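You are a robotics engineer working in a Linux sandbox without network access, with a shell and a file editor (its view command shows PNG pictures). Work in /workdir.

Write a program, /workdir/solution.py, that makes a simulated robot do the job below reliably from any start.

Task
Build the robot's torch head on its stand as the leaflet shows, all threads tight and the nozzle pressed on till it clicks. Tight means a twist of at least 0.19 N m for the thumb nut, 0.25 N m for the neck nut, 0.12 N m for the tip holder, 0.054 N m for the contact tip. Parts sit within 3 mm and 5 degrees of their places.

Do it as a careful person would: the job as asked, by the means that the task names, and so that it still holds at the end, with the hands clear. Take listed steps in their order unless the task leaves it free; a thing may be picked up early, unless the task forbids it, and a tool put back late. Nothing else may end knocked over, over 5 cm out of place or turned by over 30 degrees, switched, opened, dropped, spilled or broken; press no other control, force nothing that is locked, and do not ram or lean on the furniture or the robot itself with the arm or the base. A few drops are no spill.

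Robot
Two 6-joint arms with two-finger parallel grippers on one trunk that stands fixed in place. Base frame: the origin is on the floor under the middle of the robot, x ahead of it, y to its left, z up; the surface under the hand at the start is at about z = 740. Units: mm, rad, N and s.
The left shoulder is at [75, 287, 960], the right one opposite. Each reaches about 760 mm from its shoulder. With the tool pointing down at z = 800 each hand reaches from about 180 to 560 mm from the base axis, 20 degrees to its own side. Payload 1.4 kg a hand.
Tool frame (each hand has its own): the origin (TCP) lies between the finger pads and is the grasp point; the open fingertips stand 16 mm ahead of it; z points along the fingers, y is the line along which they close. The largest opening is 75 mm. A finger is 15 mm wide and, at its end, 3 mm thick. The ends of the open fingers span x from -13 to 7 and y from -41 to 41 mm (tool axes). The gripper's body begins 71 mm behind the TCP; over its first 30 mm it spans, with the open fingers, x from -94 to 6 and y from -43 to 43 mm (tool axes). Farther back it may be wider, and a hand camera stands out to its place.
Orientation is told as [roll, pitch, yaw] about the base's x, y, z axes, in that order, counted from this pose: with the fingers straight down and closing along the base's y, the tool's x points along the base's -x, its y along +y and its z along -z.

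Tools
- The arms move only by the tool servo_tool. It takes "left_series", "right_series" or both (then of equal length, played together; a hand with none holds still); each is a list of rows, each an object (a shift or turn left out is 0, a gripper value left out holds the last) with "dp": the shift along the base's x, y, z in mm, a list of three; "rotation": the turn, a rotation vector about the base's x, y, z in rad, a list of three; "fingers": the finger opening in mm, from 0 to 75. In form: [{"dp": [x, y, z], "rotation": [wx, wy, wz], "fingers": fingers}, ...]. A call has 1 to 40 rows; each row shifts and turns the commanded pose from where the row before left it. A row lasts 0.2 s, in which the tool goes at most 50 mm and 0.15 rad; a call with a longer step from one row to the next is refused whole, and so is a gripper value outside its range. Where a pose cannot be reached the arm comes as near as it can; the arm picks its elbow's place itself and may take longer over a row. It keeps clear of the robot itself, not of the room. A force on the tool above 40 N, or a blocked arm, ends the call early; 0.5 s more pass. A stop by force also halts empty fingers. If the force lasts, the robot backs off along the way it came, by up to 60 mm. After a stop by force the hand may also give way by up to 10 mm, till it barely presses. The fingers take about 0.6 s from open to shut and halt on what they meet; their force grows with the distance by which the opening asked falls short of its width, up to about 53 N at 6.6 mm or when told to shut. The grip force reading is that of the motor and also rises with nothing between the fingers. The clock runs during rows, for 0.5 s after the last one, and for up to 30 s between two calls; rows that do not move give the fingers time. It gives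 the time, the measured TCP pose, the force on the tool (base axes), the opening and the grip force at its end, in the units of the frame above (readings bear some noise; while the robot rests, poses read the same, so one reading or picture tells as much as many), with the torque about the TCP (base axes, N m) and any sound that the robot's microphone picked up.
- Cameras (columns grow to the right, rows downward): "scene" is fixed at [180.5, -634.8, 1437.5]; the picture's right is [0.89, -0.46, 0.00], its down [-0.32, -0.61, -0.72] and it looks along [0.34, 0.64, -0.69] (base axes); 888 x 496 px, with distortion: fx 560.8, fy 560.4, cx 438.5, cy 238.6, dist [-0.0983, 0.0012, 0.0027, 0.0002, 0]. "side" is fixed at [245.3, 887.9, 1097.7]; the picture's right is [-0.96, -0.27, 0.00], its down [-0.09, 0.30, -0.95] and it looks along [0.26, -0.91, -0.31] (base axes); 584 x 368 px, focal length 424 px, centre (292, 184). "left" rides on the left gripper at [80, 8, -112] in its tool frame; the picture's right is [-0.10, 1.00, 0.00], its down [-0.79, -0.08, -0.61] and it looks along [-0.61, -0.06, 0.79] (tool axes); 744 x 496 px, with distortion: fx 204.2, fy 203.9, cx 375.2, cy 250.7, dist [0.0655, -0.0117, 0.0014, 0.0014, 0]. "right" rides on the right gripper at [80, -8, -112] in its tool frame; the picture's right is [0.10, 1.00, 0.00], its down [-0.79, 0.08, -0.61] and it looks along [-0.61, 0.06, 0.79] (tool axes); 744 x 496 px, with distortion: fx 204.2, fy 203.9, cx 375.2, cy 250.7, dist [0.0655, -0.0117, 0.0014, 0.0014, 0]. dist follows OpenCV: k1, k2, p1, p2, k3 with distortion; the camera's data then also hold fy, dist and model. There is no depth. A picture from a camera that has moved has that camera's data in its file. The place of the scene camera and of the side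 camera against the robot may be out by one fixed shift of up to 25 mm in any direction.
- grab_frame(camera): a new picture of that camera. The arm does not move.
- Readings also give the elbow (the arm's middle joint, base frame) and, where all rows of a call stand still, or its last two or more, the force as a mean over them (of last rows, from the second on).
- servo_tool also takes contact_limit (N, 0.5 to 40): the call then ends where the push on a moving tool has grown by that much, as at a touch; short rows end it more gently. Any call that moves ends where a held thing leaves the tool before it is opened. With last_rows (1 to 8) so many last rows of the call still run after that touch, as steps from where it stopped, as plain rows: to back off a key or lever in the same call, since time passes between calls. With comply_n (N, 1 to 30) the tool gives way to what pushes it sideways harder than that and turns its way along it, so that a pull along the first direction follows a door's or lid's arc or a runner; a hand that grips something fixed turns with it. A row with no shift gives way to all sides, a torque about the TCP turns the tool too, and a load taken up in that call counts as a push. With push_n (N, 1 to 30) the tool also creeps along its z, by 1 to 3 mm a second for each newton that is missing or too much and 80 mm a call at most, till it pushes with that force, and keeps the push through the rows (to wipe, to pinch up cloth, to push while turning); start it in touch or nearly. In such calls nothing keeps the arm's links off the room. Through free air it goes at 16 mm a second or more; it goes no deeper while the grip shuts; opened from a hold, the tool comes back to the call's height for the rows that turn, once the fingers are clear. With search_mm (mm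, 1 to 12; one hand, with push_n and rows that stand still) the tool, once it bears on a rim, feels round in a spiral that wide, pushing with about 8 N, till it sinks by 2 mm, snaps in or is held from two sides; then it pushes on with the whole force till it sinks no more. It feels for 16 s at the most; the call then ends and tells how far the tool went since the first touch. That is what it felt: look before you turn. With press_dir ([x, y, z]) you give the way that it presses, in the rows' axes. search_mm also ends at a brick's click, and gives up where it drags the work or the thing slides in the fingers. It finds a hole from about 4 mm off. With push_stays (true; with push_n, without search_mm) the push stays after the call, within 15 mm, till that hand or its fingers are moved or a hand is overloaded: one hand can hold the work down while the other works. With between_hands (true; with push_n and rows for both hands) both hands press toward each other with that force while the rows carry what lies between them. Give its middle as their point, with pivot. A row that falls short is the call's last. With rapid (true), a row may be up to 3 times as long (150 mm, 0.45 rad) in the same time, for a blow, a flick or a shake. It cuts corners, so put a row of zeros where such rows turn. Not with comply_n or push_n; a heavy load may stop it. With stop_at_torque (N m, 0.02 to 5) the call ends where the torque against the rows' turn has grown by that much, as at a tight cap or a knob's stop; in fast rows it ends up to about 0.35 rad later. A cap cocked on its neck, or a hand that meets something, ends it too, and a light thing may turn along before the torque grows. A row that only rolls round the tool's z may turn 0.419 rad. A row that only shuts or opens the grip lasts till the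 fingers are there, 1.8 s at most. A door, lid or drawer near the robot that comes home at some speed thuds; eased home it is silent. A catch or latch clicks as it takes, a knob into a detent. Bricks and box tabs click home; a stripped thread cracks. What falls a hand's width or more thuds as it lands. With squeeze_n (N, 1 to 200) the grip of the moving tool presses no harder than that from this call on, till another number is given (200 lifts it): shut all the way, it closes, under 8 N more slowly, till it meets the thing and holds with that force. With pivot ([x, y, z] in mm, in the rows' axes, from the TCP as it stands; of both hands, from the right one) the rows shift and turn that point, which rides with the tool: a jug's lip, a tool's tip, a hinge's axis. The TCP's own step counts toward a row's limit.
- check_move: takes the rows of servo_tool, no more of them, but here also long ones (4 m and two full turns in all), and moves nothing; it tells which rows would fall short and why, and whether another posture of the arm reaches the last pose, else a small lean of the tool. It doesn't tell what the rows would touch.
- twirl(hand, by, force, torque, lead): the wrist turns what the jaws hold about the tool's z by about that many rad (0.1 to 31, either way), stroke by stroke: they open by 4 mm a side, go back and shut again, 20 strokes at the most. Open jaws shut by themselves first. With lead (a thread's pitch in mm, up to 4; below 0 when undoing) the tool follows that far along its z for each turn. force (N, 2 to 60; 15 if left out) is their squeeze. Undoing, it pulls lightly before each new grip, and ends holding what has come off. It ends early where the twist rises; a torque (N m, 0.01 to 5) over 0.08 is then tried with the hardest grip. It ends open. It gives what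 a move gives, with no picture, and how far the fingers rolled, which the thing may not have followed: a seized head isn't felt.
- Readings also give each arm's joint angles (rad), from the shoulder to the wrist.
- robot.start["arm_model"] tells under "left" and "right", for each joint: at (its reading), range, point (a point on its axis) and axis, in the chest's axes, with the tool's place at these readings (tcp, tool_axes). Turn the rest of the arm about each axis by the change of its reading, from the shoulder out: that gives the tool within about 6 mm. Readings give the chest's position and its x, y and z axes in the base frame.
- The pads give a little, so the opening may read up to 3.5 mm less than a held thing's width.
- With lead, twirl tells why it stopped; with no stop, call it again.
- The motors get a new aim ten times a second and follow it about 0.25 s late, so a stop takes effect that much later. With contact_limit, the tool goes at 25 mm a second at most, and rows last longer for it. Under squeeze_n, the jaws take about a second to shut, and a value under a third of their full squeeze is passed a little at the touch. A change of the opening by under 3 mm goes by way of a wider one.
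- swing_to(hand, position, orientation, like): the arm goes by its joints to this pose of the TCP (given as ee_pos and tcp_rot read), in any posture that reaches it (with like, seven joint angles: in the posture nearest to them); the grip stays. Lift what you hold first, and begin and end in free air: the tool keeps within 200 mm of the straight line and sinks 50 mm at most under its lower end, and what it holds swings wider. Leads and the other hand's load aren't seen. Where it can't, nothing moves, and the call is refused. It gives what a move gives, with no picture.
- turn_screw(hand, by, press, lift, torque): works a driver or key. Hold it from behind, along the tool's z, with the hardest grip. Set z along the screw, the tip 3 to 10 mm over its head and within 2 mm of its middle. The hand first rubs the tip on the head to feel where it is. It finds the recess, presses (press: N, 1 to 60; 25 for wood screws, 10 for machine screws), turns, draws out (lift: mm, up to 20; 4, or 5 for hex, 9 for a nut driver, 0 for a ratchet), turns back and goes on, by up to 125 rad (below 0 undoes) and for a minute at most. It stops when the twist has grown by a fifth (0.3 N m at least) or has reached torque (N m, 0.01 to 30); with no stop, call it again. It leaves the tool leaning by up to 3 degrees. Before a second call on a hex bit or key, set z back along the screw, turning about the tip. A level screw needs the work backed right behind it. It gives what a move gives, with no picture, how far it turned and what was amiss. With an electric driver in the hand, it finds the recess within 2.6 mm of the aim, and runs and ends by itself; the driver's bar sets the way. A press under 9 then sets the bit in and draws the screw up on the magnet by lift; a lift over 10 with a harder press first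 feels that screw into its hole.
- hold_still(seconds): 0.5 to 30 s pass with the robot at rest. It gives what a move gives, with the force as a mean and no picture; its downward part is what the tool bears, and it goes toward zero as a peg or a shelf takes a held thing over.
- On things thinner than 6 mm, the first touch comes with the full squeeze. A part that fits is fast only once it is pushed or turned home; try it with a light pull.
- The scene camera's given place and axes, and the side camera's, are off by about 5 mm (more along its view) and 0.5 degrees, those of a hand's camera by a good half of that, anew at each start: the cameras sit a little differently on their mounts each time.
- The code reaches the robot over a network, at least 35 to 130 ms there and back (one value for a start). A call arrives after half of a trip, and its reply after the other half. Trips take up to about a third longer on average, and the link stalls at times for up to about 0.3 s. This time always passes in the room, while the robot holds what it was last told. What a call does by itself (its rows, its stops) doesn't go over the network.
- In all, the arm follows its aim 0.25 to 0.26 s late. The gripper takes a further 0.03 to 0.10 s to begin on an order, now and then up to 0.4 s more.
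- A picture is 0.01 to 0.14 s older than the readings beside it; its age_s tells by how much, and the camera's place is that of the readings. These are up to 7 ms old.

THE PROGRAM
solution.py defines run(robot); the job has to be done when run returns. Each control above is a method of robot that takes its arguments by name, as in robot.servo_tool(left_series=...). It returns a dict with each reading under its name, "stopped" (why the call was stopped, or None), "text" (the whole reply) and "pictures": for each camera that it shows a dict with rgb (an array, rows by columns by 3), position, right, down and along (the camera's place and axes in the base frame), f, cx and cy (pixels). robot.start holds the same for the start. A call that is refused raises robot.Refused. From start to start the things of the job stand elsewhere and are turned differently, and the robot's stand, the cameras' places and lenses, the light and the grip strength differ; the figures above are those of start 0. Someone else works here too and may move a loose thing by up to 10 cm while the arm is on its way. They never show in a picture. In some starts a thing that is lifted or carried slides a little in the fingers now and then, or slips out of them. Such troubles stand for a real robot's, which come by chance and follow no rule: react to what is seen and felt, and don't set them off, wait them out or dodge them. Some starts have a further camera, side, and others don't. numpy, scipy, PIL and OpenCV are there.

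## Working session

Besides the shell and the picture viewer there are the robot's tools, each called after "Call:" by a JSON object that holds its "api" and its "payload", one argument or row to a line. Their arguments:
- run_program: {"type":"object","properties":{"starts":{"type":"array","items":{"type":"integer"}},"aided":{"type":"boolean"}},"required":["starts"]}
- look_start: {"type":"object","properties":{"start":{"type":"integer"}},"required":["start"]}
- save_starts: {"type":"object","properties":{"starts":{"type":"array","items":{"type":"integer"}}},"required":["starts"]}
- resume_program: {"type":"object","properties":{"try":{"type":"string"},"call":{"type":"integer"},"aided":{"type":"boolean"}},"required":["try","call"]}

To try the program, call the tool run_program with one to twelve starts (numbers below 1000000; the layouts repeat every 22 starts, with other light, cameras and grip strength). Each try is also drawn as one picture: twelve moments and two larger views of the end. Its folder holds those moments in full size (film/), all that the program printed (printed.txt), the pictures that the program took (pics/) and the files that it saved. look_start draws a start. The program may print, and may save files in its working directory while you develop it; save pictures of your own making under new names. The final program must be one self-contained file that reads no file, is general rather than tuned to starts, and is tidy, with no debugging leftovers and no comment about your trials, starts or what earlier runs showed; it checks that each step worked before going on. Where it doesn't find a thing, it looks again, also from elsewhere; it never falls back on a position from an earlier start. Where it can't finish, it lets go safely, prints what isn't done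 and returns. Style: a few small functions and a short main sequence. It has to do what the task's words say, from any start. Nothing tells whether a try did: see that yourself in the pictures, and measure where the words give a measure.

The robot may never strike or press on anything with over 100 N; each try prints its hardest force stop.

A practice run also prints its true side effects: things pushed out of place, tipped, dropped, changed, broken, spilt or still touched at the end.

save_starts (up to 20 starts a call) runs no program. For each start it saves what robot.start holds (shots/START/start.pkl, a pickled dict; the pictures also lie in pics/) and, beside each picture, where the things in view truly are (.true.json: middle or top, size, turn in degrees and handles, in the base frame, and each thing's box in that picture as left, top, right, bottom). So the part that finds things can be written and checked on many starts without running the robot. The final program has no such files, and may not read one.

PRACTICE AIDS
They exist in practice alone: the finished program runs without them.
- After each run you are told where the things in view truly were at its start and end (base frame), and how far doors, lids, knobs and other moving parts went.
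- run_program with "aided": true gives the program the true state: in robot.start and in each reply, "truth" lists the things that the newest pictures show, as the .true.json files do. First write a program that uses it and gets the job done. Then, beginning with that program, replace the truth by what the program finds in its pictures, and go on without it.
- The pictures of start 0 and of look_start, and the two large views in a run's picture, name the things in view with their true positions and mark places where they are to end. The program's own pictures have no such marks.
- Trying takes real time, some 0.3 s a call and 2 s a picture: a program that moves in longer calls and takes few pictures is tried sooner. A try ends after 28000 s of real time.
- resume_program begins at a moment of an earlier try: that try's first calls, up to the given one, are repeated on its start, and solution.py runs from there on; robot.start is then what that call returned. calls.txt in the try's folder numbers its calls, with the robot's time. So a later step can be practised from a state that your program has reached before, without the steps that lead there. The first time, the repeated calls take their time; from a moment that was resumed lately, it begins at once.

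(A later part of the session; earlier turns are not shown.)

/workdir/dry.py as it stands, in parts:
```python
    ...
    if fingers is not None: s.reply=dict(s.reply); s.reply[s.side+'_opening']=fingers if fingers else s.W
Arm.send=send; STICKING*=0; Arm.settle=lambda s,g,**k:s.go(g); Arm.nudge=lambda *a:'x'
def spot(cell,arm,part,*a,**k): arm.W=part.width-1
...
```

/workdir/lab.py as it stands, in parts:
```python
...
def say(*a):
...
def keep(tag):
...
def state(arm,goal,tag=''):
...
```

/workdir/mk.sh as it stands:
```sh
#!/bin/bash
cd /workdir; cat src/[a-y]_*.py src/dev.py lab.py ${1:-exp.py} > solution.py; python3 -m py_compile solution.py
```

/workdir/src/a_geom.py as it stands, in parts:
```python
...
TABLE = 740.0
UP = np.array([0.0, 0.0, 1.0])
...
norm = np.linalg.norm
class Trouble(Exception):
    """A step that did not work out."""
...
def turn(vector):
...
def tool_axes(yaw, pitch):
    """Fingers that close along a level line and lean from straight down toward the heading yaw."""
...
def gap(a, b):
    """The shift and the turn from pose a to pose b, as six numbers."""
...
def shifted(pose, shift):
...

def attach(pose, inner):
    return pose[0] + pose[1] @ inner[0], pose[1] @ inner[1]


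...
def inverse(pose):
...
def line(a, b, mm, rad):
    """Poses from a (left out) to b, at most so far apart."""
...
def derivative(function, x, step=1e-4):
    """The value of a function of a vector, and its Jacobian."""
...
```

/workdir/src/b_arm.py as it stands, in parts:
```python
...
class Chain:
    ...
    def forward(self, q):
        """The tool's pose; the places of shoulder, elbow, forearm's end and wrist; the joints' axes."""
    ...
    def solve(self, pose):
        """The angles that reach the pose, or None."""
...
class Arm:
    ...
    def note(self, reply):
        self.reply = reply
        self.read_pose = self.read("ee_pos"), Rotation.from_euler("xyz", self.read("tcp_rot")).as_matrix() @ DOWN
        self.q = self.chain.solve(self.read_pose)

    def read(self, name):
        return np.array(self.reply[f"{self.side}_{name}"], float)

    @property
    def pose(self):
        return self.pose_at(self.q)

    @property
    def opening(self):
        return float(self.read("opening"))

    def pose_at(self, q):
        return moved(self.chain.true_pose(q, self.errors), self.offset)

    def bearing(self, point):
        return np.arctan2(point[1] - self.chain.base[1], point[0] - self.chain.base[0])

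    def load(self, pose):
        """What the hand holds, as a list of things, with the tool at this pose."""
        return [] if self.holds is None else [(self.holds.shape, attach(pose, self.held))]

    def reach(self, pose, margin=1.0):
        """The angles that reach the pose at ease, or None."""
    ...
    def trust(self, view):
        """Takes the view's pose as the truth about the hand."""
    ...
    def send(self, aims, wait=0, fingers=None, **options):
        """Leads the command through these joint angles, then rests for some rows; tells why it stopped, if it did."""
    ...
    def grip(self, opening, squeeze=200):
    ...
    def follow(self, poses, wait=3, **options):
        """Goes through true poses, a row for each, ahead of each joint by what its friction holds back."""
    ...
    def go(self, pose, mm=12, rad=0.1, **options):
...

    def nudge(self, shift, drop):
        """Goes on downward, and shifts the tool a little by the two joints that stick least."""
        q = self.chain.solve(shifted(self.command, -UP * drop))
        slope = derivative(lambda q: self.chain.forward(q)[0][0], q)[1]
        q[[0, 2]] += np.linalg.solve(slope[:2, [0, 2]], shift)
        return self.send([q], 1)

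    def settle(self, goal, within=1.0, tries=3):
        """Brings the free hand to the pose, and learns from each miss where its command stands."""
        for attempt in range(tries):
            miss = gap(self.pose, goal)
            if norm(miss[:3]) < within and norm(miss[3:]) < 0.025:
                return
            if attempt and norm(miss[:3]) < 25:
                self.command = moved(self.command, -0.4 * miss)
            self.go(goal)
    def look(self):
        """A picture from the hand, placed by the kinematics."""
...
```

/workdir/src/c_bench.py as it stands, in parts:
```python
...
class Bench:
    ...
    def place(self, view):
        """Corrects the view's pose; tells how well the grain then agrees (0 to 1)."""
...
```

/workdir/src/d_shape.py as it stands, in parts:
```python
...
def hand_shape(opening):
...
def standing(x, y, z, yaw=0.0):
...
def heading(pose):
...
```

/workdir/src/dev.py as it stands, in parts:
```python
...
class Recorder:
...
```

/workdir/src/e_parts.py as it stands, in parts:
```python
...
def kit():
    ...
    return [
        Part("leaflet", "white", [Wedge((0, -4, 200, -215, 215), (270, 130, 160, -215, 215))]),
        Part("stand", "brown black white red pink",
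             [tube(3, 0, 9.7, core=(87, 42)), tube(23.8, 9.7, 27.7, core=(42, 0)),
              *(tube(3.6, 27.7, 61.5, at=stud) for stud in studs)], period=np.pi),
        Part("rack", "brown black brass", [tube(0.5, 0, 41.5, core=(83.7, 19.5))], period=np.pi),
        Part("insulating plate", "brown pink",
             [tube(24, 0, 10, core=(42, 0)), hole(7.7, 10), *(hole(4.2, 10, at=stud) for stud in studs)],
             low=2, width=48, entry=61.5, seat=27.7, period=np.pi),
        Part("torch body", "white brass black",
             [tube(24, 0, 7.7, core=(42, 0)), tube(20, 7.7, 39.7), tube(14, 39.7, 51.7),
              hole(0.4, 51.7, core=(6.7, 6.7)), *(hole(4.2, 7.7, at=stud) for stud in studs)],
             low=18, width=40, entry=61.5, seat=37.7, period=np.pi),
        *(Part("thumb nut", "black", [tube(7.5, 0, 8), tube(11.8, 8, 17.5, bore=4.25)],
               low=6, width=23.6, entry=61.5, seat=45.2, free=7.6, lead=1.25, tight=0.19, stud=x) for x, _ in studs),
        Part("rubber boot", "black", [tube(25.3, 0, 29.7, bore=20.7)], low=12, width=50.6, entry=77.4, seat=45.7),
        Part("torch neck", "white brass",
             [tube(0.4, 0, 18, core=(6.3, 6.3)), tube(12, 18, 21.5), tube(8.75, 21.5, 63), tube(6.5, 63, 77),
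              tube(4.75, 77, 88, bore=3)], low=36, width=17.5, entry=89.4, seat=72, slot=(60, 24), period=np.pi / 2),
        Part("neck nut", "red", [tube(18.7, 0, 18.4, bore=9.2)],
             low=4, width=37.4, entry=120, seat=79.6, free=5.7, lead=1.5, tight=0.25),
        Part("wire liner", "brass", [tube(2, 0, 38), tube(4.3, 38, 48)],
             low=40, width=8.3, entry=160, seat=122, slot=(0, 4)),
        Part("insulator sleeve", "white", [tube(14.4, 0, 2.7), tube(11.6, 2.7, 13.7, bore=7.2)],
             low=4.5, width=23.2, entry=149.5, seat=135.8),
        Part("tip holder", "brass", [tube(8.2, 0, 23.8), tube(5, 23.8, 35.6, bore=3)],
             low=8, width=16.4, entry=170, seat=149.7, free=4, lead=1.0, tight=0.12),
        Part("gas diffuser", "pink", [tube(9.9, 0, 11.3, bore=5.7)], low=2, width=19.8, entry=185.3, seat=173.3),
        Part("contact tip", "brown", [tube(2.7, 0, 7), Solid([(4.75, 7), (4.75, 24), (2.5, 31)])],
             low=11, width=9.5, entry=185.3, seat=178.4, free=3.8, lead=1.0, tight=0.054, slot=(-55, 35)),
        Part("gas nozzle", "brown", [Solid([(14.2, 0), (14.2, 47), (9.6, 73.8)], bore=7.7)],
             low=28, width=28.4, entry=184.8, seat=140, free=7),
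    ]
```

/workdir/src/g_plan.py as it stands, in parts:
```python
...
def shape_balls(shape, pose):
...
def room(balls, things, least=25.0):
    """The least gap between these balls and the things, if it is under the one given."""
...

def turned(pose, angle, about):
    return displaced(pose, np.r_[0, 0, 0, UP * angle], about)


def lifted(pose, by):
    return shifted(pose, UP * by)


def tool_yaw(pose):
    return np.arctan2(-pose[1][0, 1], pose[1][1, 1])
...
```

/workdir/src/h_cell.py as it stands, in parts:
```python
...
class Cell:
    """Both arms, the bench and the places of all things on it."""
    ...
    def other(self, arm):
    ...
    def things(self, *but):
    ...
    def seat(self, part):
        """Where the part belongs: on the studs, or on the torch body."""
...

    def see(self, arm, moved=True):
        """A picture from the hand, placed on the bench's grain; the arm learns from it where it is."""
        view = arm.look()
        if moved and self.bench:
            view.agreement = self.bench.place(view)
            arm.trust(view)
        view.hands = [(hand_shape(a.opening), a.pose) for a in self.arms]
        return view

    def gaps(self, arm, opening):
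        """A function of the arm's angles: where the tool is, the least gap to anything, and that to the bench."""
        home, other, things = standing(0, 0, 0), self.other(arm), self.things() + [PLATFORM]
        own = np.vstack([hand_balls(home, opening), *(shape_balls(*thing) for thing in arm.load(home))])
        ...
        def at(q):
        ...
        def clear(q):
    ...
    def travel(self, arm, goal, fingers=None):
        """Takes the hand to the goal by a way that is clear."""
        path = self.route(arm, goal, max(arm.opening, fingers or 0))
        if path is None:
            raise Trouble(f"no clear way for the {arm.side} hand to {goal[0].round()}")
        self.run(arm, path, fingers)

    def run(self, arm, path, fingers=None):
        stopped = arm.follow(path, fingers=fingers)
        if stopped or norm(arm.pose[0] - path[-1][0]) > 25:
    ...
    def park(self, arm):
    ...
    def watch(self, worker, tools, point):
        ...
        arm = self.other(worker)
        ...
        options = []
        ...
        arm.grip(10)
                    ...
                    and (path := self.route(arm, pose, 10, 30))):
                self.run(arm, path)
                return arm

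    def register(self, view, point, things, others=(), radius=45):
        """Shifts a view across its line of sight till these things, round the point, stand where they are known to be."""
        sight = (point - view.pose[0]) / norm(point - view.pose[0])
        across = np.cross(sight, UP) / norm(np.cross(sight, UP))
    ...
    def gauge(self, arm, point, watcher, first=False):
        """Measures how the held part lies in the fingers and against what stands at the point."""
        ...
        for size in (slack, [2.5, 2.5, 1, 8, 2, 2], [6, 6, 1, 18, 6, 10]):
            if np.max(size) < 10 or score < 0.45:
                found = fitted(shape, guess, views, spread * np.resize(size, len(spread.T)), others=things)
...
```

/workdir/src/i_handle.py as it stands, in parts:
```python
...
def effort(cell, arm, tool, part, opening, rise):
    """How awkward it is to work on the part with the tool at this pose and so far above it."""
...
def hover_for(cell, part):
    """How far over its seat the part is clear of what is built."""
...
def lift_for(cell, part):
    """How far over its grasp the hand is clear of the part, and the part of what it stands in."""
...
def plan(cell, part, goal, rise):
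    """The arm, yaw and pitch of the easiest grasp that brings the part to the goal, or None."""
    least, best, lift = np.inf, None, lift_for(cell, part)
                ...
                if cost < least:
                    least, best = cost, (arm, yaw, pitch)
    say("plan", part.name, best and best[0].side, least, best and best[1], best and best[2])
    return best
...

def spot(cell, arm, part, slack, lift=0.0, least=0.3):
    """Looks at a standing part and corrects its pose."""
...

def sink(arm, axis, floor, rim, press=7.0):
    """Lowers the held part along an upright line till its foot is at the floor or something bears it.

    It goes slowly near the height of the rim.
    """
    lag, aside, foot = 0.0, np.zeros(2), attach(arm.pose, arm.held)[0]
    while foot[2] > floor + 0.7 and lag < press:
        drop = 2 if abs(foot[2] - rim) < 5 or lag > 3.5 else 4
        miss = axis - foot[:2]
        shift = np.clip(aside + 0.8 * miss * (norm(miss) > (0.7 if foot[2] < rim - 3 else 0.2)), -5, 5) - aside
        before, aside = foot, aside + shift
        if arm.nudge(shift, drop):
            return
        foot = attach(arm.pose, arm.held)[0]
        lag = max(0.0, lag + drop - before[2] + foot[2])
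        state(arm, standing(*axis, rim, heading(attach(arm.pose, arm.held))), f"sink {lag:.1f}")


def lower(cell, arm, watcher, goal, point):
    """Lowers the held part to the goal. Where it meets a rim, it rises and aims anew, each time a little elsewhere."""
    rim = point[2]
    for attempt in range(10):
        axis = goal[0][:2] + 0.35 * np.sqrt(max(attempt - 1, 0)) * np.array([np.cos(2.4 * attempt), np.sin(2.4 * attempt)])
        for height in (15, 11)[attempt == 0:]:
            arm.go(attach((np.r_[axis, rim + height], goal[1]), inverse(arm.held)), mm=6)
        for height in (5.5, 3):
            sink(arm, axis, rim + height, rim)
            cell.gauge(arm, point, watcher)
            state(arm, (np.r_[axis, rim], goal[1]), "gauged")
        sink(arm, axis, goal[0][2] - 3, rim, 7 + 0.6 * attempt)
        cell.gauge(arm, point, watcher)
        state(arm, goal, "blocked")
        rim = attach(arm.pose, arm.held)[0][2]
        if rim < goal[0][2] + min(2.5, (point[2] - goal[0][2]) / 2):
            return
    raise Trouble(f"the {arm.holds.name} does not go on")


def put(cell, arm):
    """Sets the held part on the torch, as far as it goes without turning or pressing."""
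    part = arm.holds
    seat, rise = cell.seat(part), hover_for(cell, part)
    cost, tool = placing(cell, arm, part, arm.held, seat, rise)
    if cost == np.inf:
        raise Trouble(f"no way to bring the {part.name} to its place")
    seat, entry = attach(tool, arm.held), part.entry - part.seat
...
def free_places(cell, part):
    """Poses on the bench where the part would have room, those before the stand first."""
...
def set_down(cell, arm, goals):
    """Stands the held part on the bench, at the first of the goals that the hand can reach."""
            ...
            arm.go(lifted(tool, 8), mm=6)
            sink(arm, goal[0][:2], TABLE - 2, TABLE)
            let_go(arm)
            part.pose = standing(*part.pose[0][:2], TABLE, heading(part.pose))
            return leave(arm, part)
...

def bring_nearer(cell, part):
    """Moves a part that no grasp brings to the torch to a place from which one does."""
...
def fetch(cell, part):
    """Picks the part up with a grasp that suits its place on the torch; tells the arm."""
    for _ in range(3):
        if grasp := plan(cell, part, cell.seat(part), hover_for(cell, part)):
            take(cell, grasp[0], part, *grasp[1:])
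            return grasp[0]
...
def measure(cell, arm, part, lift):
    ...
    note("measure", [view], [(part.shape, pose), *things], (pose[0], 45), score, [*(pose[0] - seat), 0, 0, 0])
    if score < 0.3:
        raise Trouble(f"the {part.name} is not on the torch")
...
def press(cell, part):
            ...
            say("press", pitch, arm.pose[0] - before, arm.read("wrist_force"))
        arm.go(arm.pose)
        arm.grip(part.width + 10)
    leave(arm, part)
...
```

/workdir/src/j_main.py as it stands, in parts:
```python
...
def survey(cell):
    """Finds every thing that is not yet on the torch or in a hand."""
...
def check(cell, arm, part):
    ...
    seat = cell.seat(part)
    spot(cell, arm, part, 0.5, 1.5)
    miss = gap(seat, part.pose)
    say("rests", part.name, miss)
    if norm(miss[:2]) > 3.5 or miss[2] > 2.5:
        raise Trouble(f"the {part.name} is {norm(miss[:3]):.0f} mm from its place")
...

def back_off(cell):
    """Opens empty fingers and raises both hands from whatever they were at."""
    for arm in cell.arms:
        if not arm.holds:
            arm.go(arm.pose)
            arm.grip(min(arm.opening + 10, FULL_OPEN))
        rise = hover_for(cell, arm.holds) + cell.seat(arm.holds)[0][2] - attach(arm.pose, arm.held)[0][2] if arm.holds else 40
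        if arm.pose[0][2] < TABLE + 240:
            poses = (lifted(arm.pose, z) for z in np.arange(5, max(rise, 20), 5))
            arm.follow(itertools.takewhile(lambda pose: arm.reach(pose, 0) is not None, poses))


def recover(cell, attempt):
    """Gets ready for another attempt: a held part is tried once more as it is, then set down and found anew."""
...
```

```bash
cd /workdir; cat > ed.py <<'E'
def sub(f,a,b):
    p='/workdir/src/'+f; s=open(p).read(); assert s.count(a)==1,(f,s.count(a),a[:60]); open(p,'w').write(s.replace(a,b))
def fn(f,name,new,indent=''):
    """replace a whole def"""
    import re
    p='/workdir/src/'+f; s=open(p).read(); m=re.search(r'^%sdef %s\(.*?(?=^\n*%s(?:def|class|@|#)|^\n+[A-Za-z#@]|\Z)'%(indent,name,indent),s,re.S|re.M); assert m,name
    open(p,'w').write(s[:m.start()]+new.strip('\n')+'\n'*bool(new)+s[m.end():])
E
python3 - <<'E'
from ed import *
fn('b_arm.py','nudge','''
    def nudge(self, shift, drop):
        """Goes on downward, and shifts the tool a little by the two joints that stick least."""
        slope = derivative(lambda q: self.chain.forward(q)[0][0], self.q)[1]
        bend = np.linalg.solve(slope[:2, [0, 2]], shift)
        q = self.chain.solve(lifted(self.command, -drop - slope[2, 2] * bend[1]))
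        if q is None:
            raise Trouble(f"the {self.side} arm is at the end of its reach")
        q[[0, 2]] += bend
        return self.send([q], 1)

    def relax(self):
        """Stops pressing on what the hand has met."""
        self.send([self.q], 2)
''','    ')
sub('b_arm.py','''    def bearing(self, point):''','''    @property
    def foot(self):
        """Where the foot of the held part is."""
        return attach(self.pose, self.held)[0]

    def bearing(self, point):''')
sub('b_arm.py','''    def load(self, pose):''','''    def outward(self, point):
        return turn(UP * self.bearing(point))[:, 0]

    def load(self, pose):''')
sub('g_plan.py','''def lifted(pose, by):
    return shifted(pose, UP * by)


''','')
sub('a_geom.py','''def attach(pose, inner):''','''def lifted(pose, by):
    return shifted(pose, UP * by)


def attach(pose, inner):''')
fn('h_cell.py','see','''
    def see(self, arm, moved=True):
        """A picture from the hand, placed on the bench's grain; the arm learns from it where it is."""
        if moved:
            arm.offset = np.zeros(6)
        view = arm.look()
        if moved and self.bench:
            view.agreement = self.bench.place(view)
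            arm.trust(view)
        view.hands = [(hand_shape(a.opening), a.pose) for a in self.arms]
        return view
''','    ')
sub('h_cell.py','''        """Takes the hand to the goal by a way that is clear."""''','''        """Takes the hand to the goal by a way that is clear, and then sets the fingers."""''')
sub('h_cell.py','''        self.run(arm, path, fingers)

    def run(self, arm, path, fingers=None):
        stopped = arm.follow(path, fingers=fingers)''','''        self.run(arm, path)
        if fingers is not None:
            arm.grip(fingers)

    def run(self, arm, path):
        stopped = arm.follow(path)''')
sub('h_cell.py','if score < 0.3:','if score < 0.42:')
sub('h_cell.py','score < 0.45:','score < 0.5:')
sub('e_parts.py','low=2, width=48','low=2.5, width=48')
sub('e_parts.py','low=4.5, width=23.2','low=5.5, width=23.2')
sub('e_parts.py','low=2, width=19.8','low=3, width=19.8')
f='i_handle.py'
sub(f,'''    """The arm, yaw and pitch of the easiest grasp that brings the part to the goal, or None."""''','''    """The easiest grasp that brings the part to the goal, as the arm and the part's pose in its tool; or None."""''')
sub(f,'least, best = cost, (arm, yaw, pitch)','least, best = cost, (arm, held)')
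sub(f,'''least, best and best[1], best and best[2])''','''least, best and tool_yaw(attach(part.pose, inverse(best[1]))), best and np.arccos(-best[1][1][2, 2]))''')
fn(f,'take','''
def take(cell, part, arm, held):
    """Grips the part so that it has this pose in the tool, and lifts it."""
    rise = lift_for(cell, part)
    cell.park(cell.other(arm))
    cell.travel(arm, lifted(attach(part.pose, inverse(held)), rise), fingers=part.width + 22)
    spot(cell, arm, part, 4, least=0.45)
    arm.settle(lifted(attach(part.pose, inverse(held)), 7), within=2, tries=2)
    spot(cell, arm, part, 1)
    arm.held = held
    sink(arm, part.pose[0][:2], part.pose[0][2], part.pose[0][2] - 2)
    say("at grasp", arm.foot - part.pose[0])
    arm.grip(0)
    say("opening", arm.opening, arm.read("grasp_force"))
    if abs(arm.opening - part.width + 1) > 3:
        raise Trouble(f"the fingers missed the {part.name}")
    spot(cell, arm, part, 1, least=0)
    arm.holds, arm.held, part.pose = part, attach(inverse(arm.pose), part.pose), None
    arm.go(lifted(arm.pose, rise), mm=6)
''')
sub(f,'lift=0.0, least=0.3):','lift=0.0, least=0.35):')
fn(f,'leave','''
def rise_by(arm, height):
    """Goes straight up, as far as the arm reaches."""
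    poses = line(arm.pose, lifted(arm.pose, height), 5, 1)
    arm.follow(itertools.takewhile(lambda pose: arm.reach(pose, 0) is not None, poses))


def leave(arm, part):
    """Raises the open fingers over the part."""
    rise_by(arm, max(part.pose[0][2] + part.height + 12 - fingertip(arm.pose)[2], 5))
''')
sub('g_plan.py','''def turned(pose''','''def fingertip(pose):
    """The lowest corner of the shut fingertips."""
    return min((pose[0] + pose[1] @ [x, y, 16] for x in (-5, 7) for y in (-3, 3)), key=lambda corner: corner[2])


def turned(pose''')
fn(f,'sink','''
def sink(arm, axis, floor, rim, press=7.0):
    """Lowers the foot along an upright line till it is at the floor, is borne by something or slides off the line.

    It goes slowly near the height of the rim, most of all while it is not yet over the line.
    """
    lag, aside = 0.0, np.zeros(2)
    for _ in range(40):
        miss, height = axis - arm.foot[:2], arm.foot[2]
        if height < floor + 0.7 or lag > press or height < rim + 1 and norm(miss) > 3.2:
            return
        drop = 1 if 1 < height - rim < 5 and norm(miss) > 0.9 else 2 if abs(height - rim) < 6 or lag > 3.5 else 4
        drop = min(drop, height - floor + 0.3)
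        shift = np.clip(aside + 0.8 * miss * (norm(miss) > (0.7 if height < rim - 3 else 0.2)), -5, 5) - aside
        aside += shift
        if arm.nudge(shift, drop):
            return
        lag = max(0.0, lag + drop - height + arm.foot[2])
        state(arm, standing(*axis, rim, heading(attach(arm.pose, arm.held))), f"sink {lag:.1f}")
''')
fn(f,'lower','''
def lower(cell, arm, watcher, goal, point):
    """Lowers the held part to the goal. Where it meets a rim, it rises and aims anew, each time a little elsewhere.

    It aims slightly short, since a part that bears on a rim slides away from the arm's base.
    """
    rim = point[2]
    for attempt in range(10):
        aside = 0.3 * np.sqrt(max(attempt - 1, 0)) * turn(UP * 2.4 * attempt)[:, 0]
        axis = (goal[0] + aside - 0.35 * arm.outward(point))[:2]
        if attempt:
            rise_by(arm, rim + 18 - arm.foot[2])
            cell.gauge(arm, point, watcher)
        arm.go(attach((np.r_[axis, rim + 11], goal[1]), inverse(arm.held)), mm=6)
        for height in (5.5, 3):
            sink(arm, axis, rim + height, rim)
            cell.gauge(arm, point, watcher)
            state(arm, (np.r_[axis, rim], goal[1]), "gauged")
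        sink(arm, axis, goal[0][2] - 3, rim, 7 + 0.6 * attempt)
        arm.relax()
        cell.gauge(arm, point, watcher)
        state(arm, goal, "blocked")
        rim = min(arm.foot[2], point[2]) if norm(arm.foot[:2] - goal[0][:2]) < 3 else point[2]
        if rim < goal[0][2] + min(3, 0.55 * (point[2] - goal[0][2])):
            return
    raise Trouble(f"the {arm.holds.name} does not go on")
''')
sub(f,'''            sink(arm, goal[0][:2], TABLE - 2, TABLE)
''','''            sink(arm, goal[0][:2], TABLE - 2, TABLE)
            arm.relax()
''')
fn(f,'bring_nearer','''
def drag(cell, part):
    """Lays the shut fingertips on the part, on one end if it is the plate, and draws it toward the arm."""
    options = []
    for arm, end, (pitch, roll) in itertools.product(cell.arms, (-45, 45) if part is cell.parts[0] else (0,),
                                                     [(0.45, 0), (0.6, 0), (0.75, 0), (1.2, 1.5), (1.2, -1.5)]):
        point = attach(part.pose, standing(end, 0, part.height))[0]
        axes = tool_axes(arm.bearing(point), pitch) @ turn(UP * roll)
        tool = point + 7 * arm.outward(point) - fingertip((np.zeros(3), axes)), axes
        way = -65 * arm.outward(point)
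        cost = sum(effort(cell, arm, shifted(tool, share * way), part, 0, 20) for share in (0, 0.5, 1))
        cost += 40 / max(room(shape_balls(part.shape, shifted(part.pose, 0.6 * way)), cell.things(part)), 1) + 5 * pitch
        options.append((cost, arm, attach(inverse(part.pose), tool), way))
    cost, arm, tool, way = min(options, key=lambda option: option[0])
    say("drag", arm.side, [round(option[0], 1) for option in options if option[0] < np.inf])
    if cost == np.inf:
        raise Trouble(f"the {part.name} is out of reach")
    cell.park(cell.other(arm))
    cell.travel(arm, lifted(attach(part.pose, tool), 20), fingers=0)
    spot(cell, arm, part, 4, least=0.45)
    tool = attach(part.pose, tool)
    arm.settle(lifted(tool, 5), within=2)
    arm.go(lifted(tool, -6), mm=3)
    say("pressing", gap(tool, arm.pose)[:3], arm.read("wrist_force"))
    arm.follow(line(lifted(tool, -6), shifted(tool, way - 6 * UP), 4, 1))
    say("dragged", gap(tool, arm.pose)[:3], arm.read("wrist_force"))
    rise_by(arm, 30)


def bring_nearer(cell, part):
    """Moves a part that no grasp brings to the torch to a place from which one does."""
    for goal in free_places(cell, part):
        if grasp := plan(cell, part, goal, 25):
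            here, part.pose = part.pose, goal
            onward = plan(cell, part, cell.seat(part), hover_for(cell, part))
            part.pose = here
            if onward:
                take(cell, part, *grasp)
                return set_down(cell, grasp[0], [goal, *free_places(cell, part)])
    drag(cell, part)
    survey(cell)
''')
sub(f,'''    for _ in range(3):
        if grasp := plan(cell, part, cell.seat(part), hover_for(cell, part)):
            take(cell, grasp[0], part, *grasp[1:])''','''    for _ in range(4):
        if part.pose is None:
            raise Trouble(f"the {part.name} is not to be seen")
        if grasp := plan(cell, part, cell.seat(part), hover_for(cell, part)):
            take(cell, part, *grasp)''')
sub(f,'if score < 0.3:','if score < 0.47:')
sub(f,'''        arm.go(arm.pose)
        arm.grip(part.width + 10)''','''        arm.relax()
        arm.grip(part.width + 10)''')
f='j_main.py'
sub(f,'spot(cell, arm, part, 0.5, 1.5)','spot(cell, arm, part, 0.5, 1.2, least=0.47)')
sub(f,'or miss[2] > 2.5','or abs(miss[2]) > 2.5')
fn(f,'back_off','''
def back_off(cell):
    """Opens empty fingers and raises both hands from whatever they were at."""
    for arm in cell.arms:
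        arm.relax()
        if not arm.holds:
            arm.grip(arm.opening + 10)
        if arm.pose[0][2] < TABLE + 240:
            part = arm.holds
            rise_by(arm, max(cell.seat(part)[0][2] + hover_for(cell, part) - arm.foot[2], 20) if part else 40)
''')
E
git diff --no-index --stat src_old2 src | tail -1; grep -n "def leave" -A6 src/i_handle.py; grep -n "def look" -B6 src/b_arm.py | head; cat runs/043_start53/log.txt | tail -18 | cut -c1-120
```

```text
123:def leave(arm, part):
124-    """Raises the open fingers over the part."""
125-    rise_by(arm, max(part.pose[0][2] + part.height + 12 - fingertip(arm.pose)[2], 5))
126-
127-
128-def sink(arm, axis, floor, rim, press=7.0):
129-    """Lowers the foot along an upright line till it is at the floor, is borne by something or slides off the line.
185-            if norm(miss[:3]) < within and norm(miss[3:]) < 0.025:
186-                return
187-            if attempt and norm(miss[:3]) < 25:
188-                self.command = moved(self.command, -0.4 * miss)
189-            self.go(goal)
190-
191:    def look(self):
   43   373 confirm stand [480.21 147.39 740.  ] 1.56 0.73
   43   394 confirm rack [557.83 -69.99 740.  ] 1.56 0.69
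   43   408 confirm insulating plate [387.7  325.65 740.  ] 1.77 0.75
   43   433 confirm torch body [420.22 549.63 740.  ] 1.06 0.71
   43   439 confirm rubber boot [608.52 131.15 740.  ] 0.0 0.74
   43   443 confirm neck nut [475.08 291.65 740.  ] 0.0 0.79
   43   447 confirm insulator sleeve [391.8   -1.07 740.  ] 0.0 0.75
   43   454 confirm gas nozzle [ 363.07 -185.07  740.  ] 0.0 0.7
   43   458 confirm torch neck [558.54  -9.42 764.  ] 1.56 0.62
   43   464 confirm thumb nut [747.72 559.72 740.  ] 0.0 0.67
   43   470 confirm thumb nut [543.02 327.53 740.  ] 0.0 0.66
   43   474 confirm gas diffuser [ 473.39 -265.2   740.  ] 0.0 0.77
   43   481 confirm tip holder [508.84 -15.92 740.  ] 0.0 0.74
   43   483 confirm contact tip [ 556.87 -124.94  775.  ] 1.56 0.65
   43   485 confirm wire liner [557.71 -69.74 744.  ] 1.56 0.67
   43   485 #0 survey 0 [0. 0. 0.] [0. 0. 0.] [(0.0,), (0.0,), (0.0,), (0.0,), (0.0,), (0.0,), (0.0,), (0.0,), (0.0,), (
   43   485 state 0 calls 43bash: git: command not found
```

```bash
cd /workdir; cat > exp_drag.py <<'E'
def run(robot):
    global RB,C
    RB=Recorder(robot); C=Cell(RB)
    try:
        survey(C); keep(0)
        far=lambda p: min(norm(p.pose[0][:2]-a.chain.base[:2]) for a in C.arms)
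        part=max(C.parts[2:4],key=far)
        if far(part)<705: part=C.parts[0]
        say('PART',part.name,part.pose[0],heading(part.pose))
        for k in range(2):
            try: arm=fetch(C,part); set_down(C,arm,free_places(C,part)); break
            except Trouble as e: say('TROUBLE',e); recover(C,0)
    except Exception: print(traceback.format_exc()[-700:]); say(traceback.format_exc())
E
sed -i 's/^def sink(arm,axis,floor,\*a).*/def sink(arm,axis,floor,*a): arm.go(lifted(arm.pose,floor+(2 if floor<740 else 0)-arm.foot[2]))\ndef survey(C): raise Trouble("dragged")/' dry.py; V=1 python3 dry.py 9 14 17 20 2>&1 | grep "drag\|^[0-9]\|Error\|File"
```

```text
    drag left [np.float64(13.5), np.float64(13.3)]
    dragged [-60.72 -23.26  -6.04] [2.8 2.2 1.9]
9 | 19 | 4014 | mb nut:inf | thumb nut: dragged
    drag left [np.float64(7.7), np.float64(6.3), np.float64(6.9)]
  File "/workdir/dry.py", line 42, in <module>
  File "/workdir/src/j_main.py", line 75, in fit_part
  File "/workdir/src/i_handle.py", line 277, in fetch
  File "/workdir/src/i_handle.py", line 265, in bring_nearer
    drag(cell, part)
  File "/workdir/src/i_handle.py", line 244, in drag
  File "/workdir/src/h_cell.py", line 100, in travel
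  File "/workdir/src/b_arm.py", line 152, in grip
  File "/workdir/dry.py", line 16, in send
AttributeError: 'Arm' object has no attribute 'W'
```

```bash
cd /workdir; sed -i 's/^Arm.send=send;/Arm.W=0; Arm.send=send;/' dry.py; V=1 python3 dry.py 14 17 20 2>&1 | grep "drag\|^[0-9]\|Error\|File"; ./mk.sh exp_drag.py
```

```text
    drag left [np.float64(7.7), np.float64(6.3), np.float64(6.9)]
    dragged [-64.4   -9.18  -6.03] [2.8 2.2 1.9]
14 | 19 | 4594 |  plate:inf | insulating plate: dragged
    drag left [np.float64(5.8), np.float64(6.1), np.float64(6.7), np.float64(5.7), np.float64(6.1), np.float64(6.7), np.float64(15.5), np.float64(15.3)]
    dragged [-64.44  -8.88  -6.02] [2.8 2.2 1.9]
17 | 19 | 4048 |  plate:inf | insulating plate: dragged
    drag left [np.float64(6.0), np.float64(6.5), np.float64(7.6), np.float64(6.3)]
    dragged [-64.78   5.92  -6.02] [2.8 2.2 1.9]
    drag left [np.float64(22.1)]
    dragged [-64.92  -3.69  -6.04] [2.8 2.2 1.9]
20 | 22 | 3558 |  plate:inf | insulating plate: dragged | mb nut:inf | thumb nut: dragged
```

```bash
cd /workdir; python3 - <<'E'
from ed import *
sub('i_handle.py','''cell.things(part)), 1) + 5 * pitch
        options.append((cost, arm,''','''cell.things(part)), 1) + 5 * pitch
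        options.append((cost + norm(point - arm.chain.base) / 15, arm,''')
E
./mk.sh exp_drag.py
```

```text
(no output)
```

Call:
{"api": "run_program", "payload": {
  "starts": [75,80,83,86]
}}

```text
start 75: the program ran to its end; ended at 427 s after 140 calls; force stops 1, the hardest at 40 N; side effects: none; picture: runs/045_start75/film.png
truly, at the start (base frame, mm): insulating plate middle [396.0, 327.0, 745.0], turned -78.0 degrees; torch body middle [425.0, 550.0, 766.0], turned -118.0 degrees; rubber boot middle [618.0, 135.0, 755.0], turned 172.0 degrees; torch neck middle [570.0, -5.0, 808.0], turned -90.0 degrees; wire liner middle [570.0, -65.0, 768.0], turned -90.0 degrees; insulator sleeve middle [404.0, 1.0, 747.0], turned -108.0 degrees; gas diffuser middle [488.0, -261.0, 746.0], turned 110.0 degrees; thumb nut middle [550.0, 330.0, 749.0], turned 47.0 degrees; thumb nut middle [752.0, 565.0, 749.0], turned -175.0 degrees; neck nut middle [483.0, 294.0, 749.0], turned -139.0 degrees; tip holder middle [521.0, -12.0, 758.0], turned 161.0 degrees; contact tip middle [570.0, -120.0, 791.0], turned -90.0 degrees; gas nozzle middle [378.0, -182.0, 777.0], turned 0.0 degrees
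truly, at the end (base frame, mm): insulating plate middle [396.0, 327.0, 745.0], turned -78.0 degrees; torch body middle [425.0, 550.0, 766.0], turned -118.0 degrees; rubber boot middle [618.0, 135.0, 755.0], turned 172.0 degrees; torch neck middle [570.0, -5.0, 808.0], turned -90.0 degrees; wire liner middle [570.0, -65.0, 768.0], turned -90.0 degrees; insulator sleeve middle [404.0, 1.0, 747.0], turned -108.0 degrees; gas diffuser middle [488.0, -261.0, 746.0], turned 110.0 degrees; thumb nut middle [550.0, 330.0, 749.0], turned 47.0 degrees; thumb nut middle [764.0, 579.0, 752.0], turned 142.0 degrees; neck nut middle [483.0, 294.0, 749.0], turned -139.0 degrees; tip holder middle [521.0, -12.0, 758.0], turned 161.0 degrees; contact tip middle [570.0, -120.0, 791.0], turned -90.0 degrees; gas nozzle middle [378.0, -182.0, 777.0], turned 0.0 degrees

start 80: the program ran to its end; ended at 349 s after 118 calls; force stops 0; side effects: none; picture: runs/045_start80/film.png
truly, at the start (base frame, mm): insulating plate middle [658.0, 340.0, 745.0], turned 104.0 degrees; torch body middle [484.0, 278.0, 766.0], turned -164.0 degrees; rubber boot middle [498.0, 472.0, 755.0], turned 24.0 degrees; torch neck middle [570.0, -105.0, 808.0], turned -90.0 degrees; wire liner middle [570.0, -165.0, 768.0], turned -90.0 degrees; insulator sleeve middle [622.0, 48.0, 747.0], turned 92.0 degrees; gas diffuser middle [444.0, -107.0, 746.0], turned -172.0 degrees; thumb nut middle [524.0, 186.0, 749.0], turned 108.0 degrees; thumb nut middle [622.0, 235.0, 749.0], turned -96.0 degrees; neck nut middle [368.0, 99.0, 749.0], turned 143.0 degrees; tip holder middle [388.0, -235.0, 758.0], turned -180.0 degrees; contact tip middle [570.0, -220.0, 791.0], turned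 -90.0 degrees; gas nozzle middle [482.0, -373.0, 777.0], turned -110.0 degrees
truly, at the end (base frame, mm): insulating plate middle [332.0, -39.0, 745.0], turned 91.0 degrees; torch body middle [484.0, 278.0, 766.0], turned -164.0 degrees; rubber boot middle [498.0, 472.0, 755.0], turned 24.0 degrees; torch neck middle [570.0, -105.0, 808.0], turned -90.0 degrees; wire liner middle [570.0, -165.0, 768.0], turned -90.0 degrees; insulator sleeve middle [622.0, 48.0, 747.0], turned 92.0 degrees; gas diffuser middle [444.0, -107.0, 746.0], turned -172.0 degrees; thumb nut middle [524.0, 186.0, 749.0], turned 108.0 degrees; thumb nut middle [622.0, 235.0, 749.0], turned -96.0 degrees; neck nut middle [368.0, 99.0, 749.0], turned 143.0 degrees; tip holder middle [388.0, -235.0, 758.0], turned -180.0 degrees; contact tip middle [570.0, -220.0, 791.0], turned -90.0 degrees; gas nozzle middle [482.0, -373.0, 777.0], turned -110.0 degrees; leaflet middle [769.0, -14.0, 873.0], turned -93.0 degrees

start 83: the program ran to its end; ended at 363 s after 122 calls; force stops 0; side effects: none; picture: runs/045_start83/film.png
truly, at the start (base frame, mm): insulating plate middle [629.0, 333.0, 745.0], turned 96.0 degrees; torch body middle [462.0, 560.0, 766.0], turned -104.0 degrees; rubber boot middle [682.0, 502.0, 755.0], turned 158.0 degrees; torch neck middle [570.0, -5.0, 808.0], turned -90.0 degrees; wire liner middle [570.0, -65.0, 768.0], turned -90.0 degrees; insulator sleeve middle [435.0, -98.0, 747.0], turned 168.0 degrees; gas diffuser middle [409.0, 155.0, 746.0], turned -54.0 degrees; thumb nut middle [324.0, 395.0, 749.0], turned 166.0 degrees; thumb nut middle [354.0, 202.0, 749.0], turned 5.0 degrees; neck nut middle [387.0, 99.0, 749.0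], turned -127.0 degrees; tip holder middle [626.0, 97.0, 758.0], turned 77.0 degrees; contact tip middle [570.0, -120.0, 791.0], turned -90.0 degrees; gas nozzle middle [423.0, -214.0, 777.0], turned -121.0 degrees
truly, at the end (base frame, mm): insulating plate middle [318.0, -3.0, 745.0], turned 45.0 degrees; torch body middle [462.0, 560.0, 766.0], turned -104.0 degrees; rubber boot middle [682.0, 502.0, 755.0], turned 158.0 degrees; torch neck middle [570.0, -5.0, 808.0], turned -90.0 degrees; insulator sleeve middle [435.0, -98.0, 747.0], turned 168.0 degrees; gas diffuser middle [409.0, 155.0, 746.0], turned -54.0 degrees; thumb nut middle [324.0, 395.0, 749.0], turned 166.0 degrees; thumb nut middle [354.0, 202.0, 749.0], turned 5.0 degrees; neck nut middle [387.0, 99.0, 749.0], turned -127.0 degrees; tip holder middle [626.0, 97.0, 758.0], turned 77.0 degrees; contact tip middle [570.0, -120.0, 791.0], turned -90.0 degrees; gas nozzle middle [423.0, -214.0, 777.0], turned -121.0 degrees

start 86: the program ran to its end; ended at 365 s after 121 calls; force stops 0; side effects: none; picture: runs/045_start86/film.png
truly, at the start (base frame, mm): insulating plate middle [618.0, 204.0, 745.0], turned -91.0 degrees; torch body middle [445.0, 325.0, 766.0], turned -137.0 degrees; rubber boot middle [532.0, 514.0, 755.0], turned 26.0 degrees; torch neck middle [570.0, -5.0, 808.0], turned -90.0 degrees; wire liner middle [570.0, -65.0, 768.0], turned -90.0 degrees; insulator sleeve middle [558.0, 91.0, 747.0], turned 24.0 degrees; gas diffuser middle [419.0, -16.0, 746.0], turned -157.0 degrees; thumb nut middle [713.0, 337.0, 749.0], turned -136.0 degrees; thumb nut middle [467.0, 593.0, 749.0], turned -29.0 degrees; neck nut middle [451.0, -141.0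, 749.0], turned -133.0 degrees; tip holder middle [396.0, 144.0, 758.0], turned -7.0 degrees; contact tip middle [570.0, -120.0, 791.0], turned -90.0 degrees; gas nozzle middle [383.0, -75.0, 777.0], turned -39.0 degrees
truly, at the end (base frame, mm): insulating plate middle [324.0, 63.0, 745.0], turned 46.0 degrees; torch body middle [445.0, 325.0, 766.0], turned -137.0 degrees; rubber boot middle [532.0, 514.0, 755.0], turned 26.0 degrees; torch neck middle [570.0, -5.0, 808.0], turned -90.0 degrees; wire liner middle [570.0, -65.0, 768.0], turned -90.0 degrees; insulator sleeve middle [558.0, 91.0, 747.0], turned 24.0 degrees; gas diffuser middle [419.0, -16.0, 746.0], turned -157.0 degrees; thumb nut middle [713.0, 337.0, 749.0], turned -136.0 degrees; thumb nut middle [467.0, 593.0, 749.0], turned -29.0 degrees; neck nut middle [451.0, -141.0, 749.0], turned -133.0 degrees; tip holder middle [396.0, 144.0, 758.0], turned -7.0 degrees; contact tip middle [570.0, -120.0, 791.0], turned -90.0 degrees; gas nozzle middle [383.0, -75.0, 777.0], turned -39.0 degrees; leaflet middle [770.0, 37.0, 873.0], turned -92.0 degrees
```

```bash
cd /workdir; ls; wc -l src/*.py; cat mk.sh lg.sh
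```

```text
M_005_start0.pkl
M_005_start2.pkl
T_005_start0.pkl
T_005_start2.pkl
X_005_start0.pkl
__pycache__
ba.py
cal.py
dims.py
dry.py
ed.py
exp.py
exp2.py
exp_drag.py
exp_guard.py
exp_survey.py
fitk.py
kin.py
lab.py
lg.sh
lib0.py
mask_left.png
mask_right.png
mk.sh
mkstate.py
o1.txt
o2.txt
off.py
pics
plot.py
prof.py
rect.py
runs
sfm.py
shots
show.py
solution.py
src
src_old1
src_old2
start0
t1.py
t10.py
t11.py
t12.py
t13.py
t2.py
t20.py
t21.py
t22.py
t23.py
t24.py
t25.py
t3.py
t30.py
t31.py
t32.py
t33.py
t34.py
t35.py
t36.py
t37.py
t4.py
t5.py
t6.py
t7.py
t8.py
t9.py
top.txt
v
vis.py
  139 src/a_geom.py
  199 src/b_arm.py
  158 src/c_bench.py
  179 src/d_shape.py
   35 src/dev.py
   85 src/e_parts.py
   88 src/f_find.py
  109 src/g_plan.py
  170 src/h_cell.py
  388 src/i_handle.py
  139 src/j_main.py
 1689 total
#!/bin/bash
cd /workdir; cat src/[a-y]_*.py src/dev.py lab.py ${1:-exp.py} > solution.py; python3 -m py_compile solution.py
#!/bin/bash
# lg.sh RUNDIR-suffix [from-call] [to-call]
f=$(ls -d /workdir/runs/*$1 | tail -1)
awk -v a=${2:-0} -v b=${3:-99999} '$1>=a && $1<=b' $f/log.txt | sed 's/  */ /g; s/\[ /[/g; s/ \]/]/g' | cut -c1-150
```

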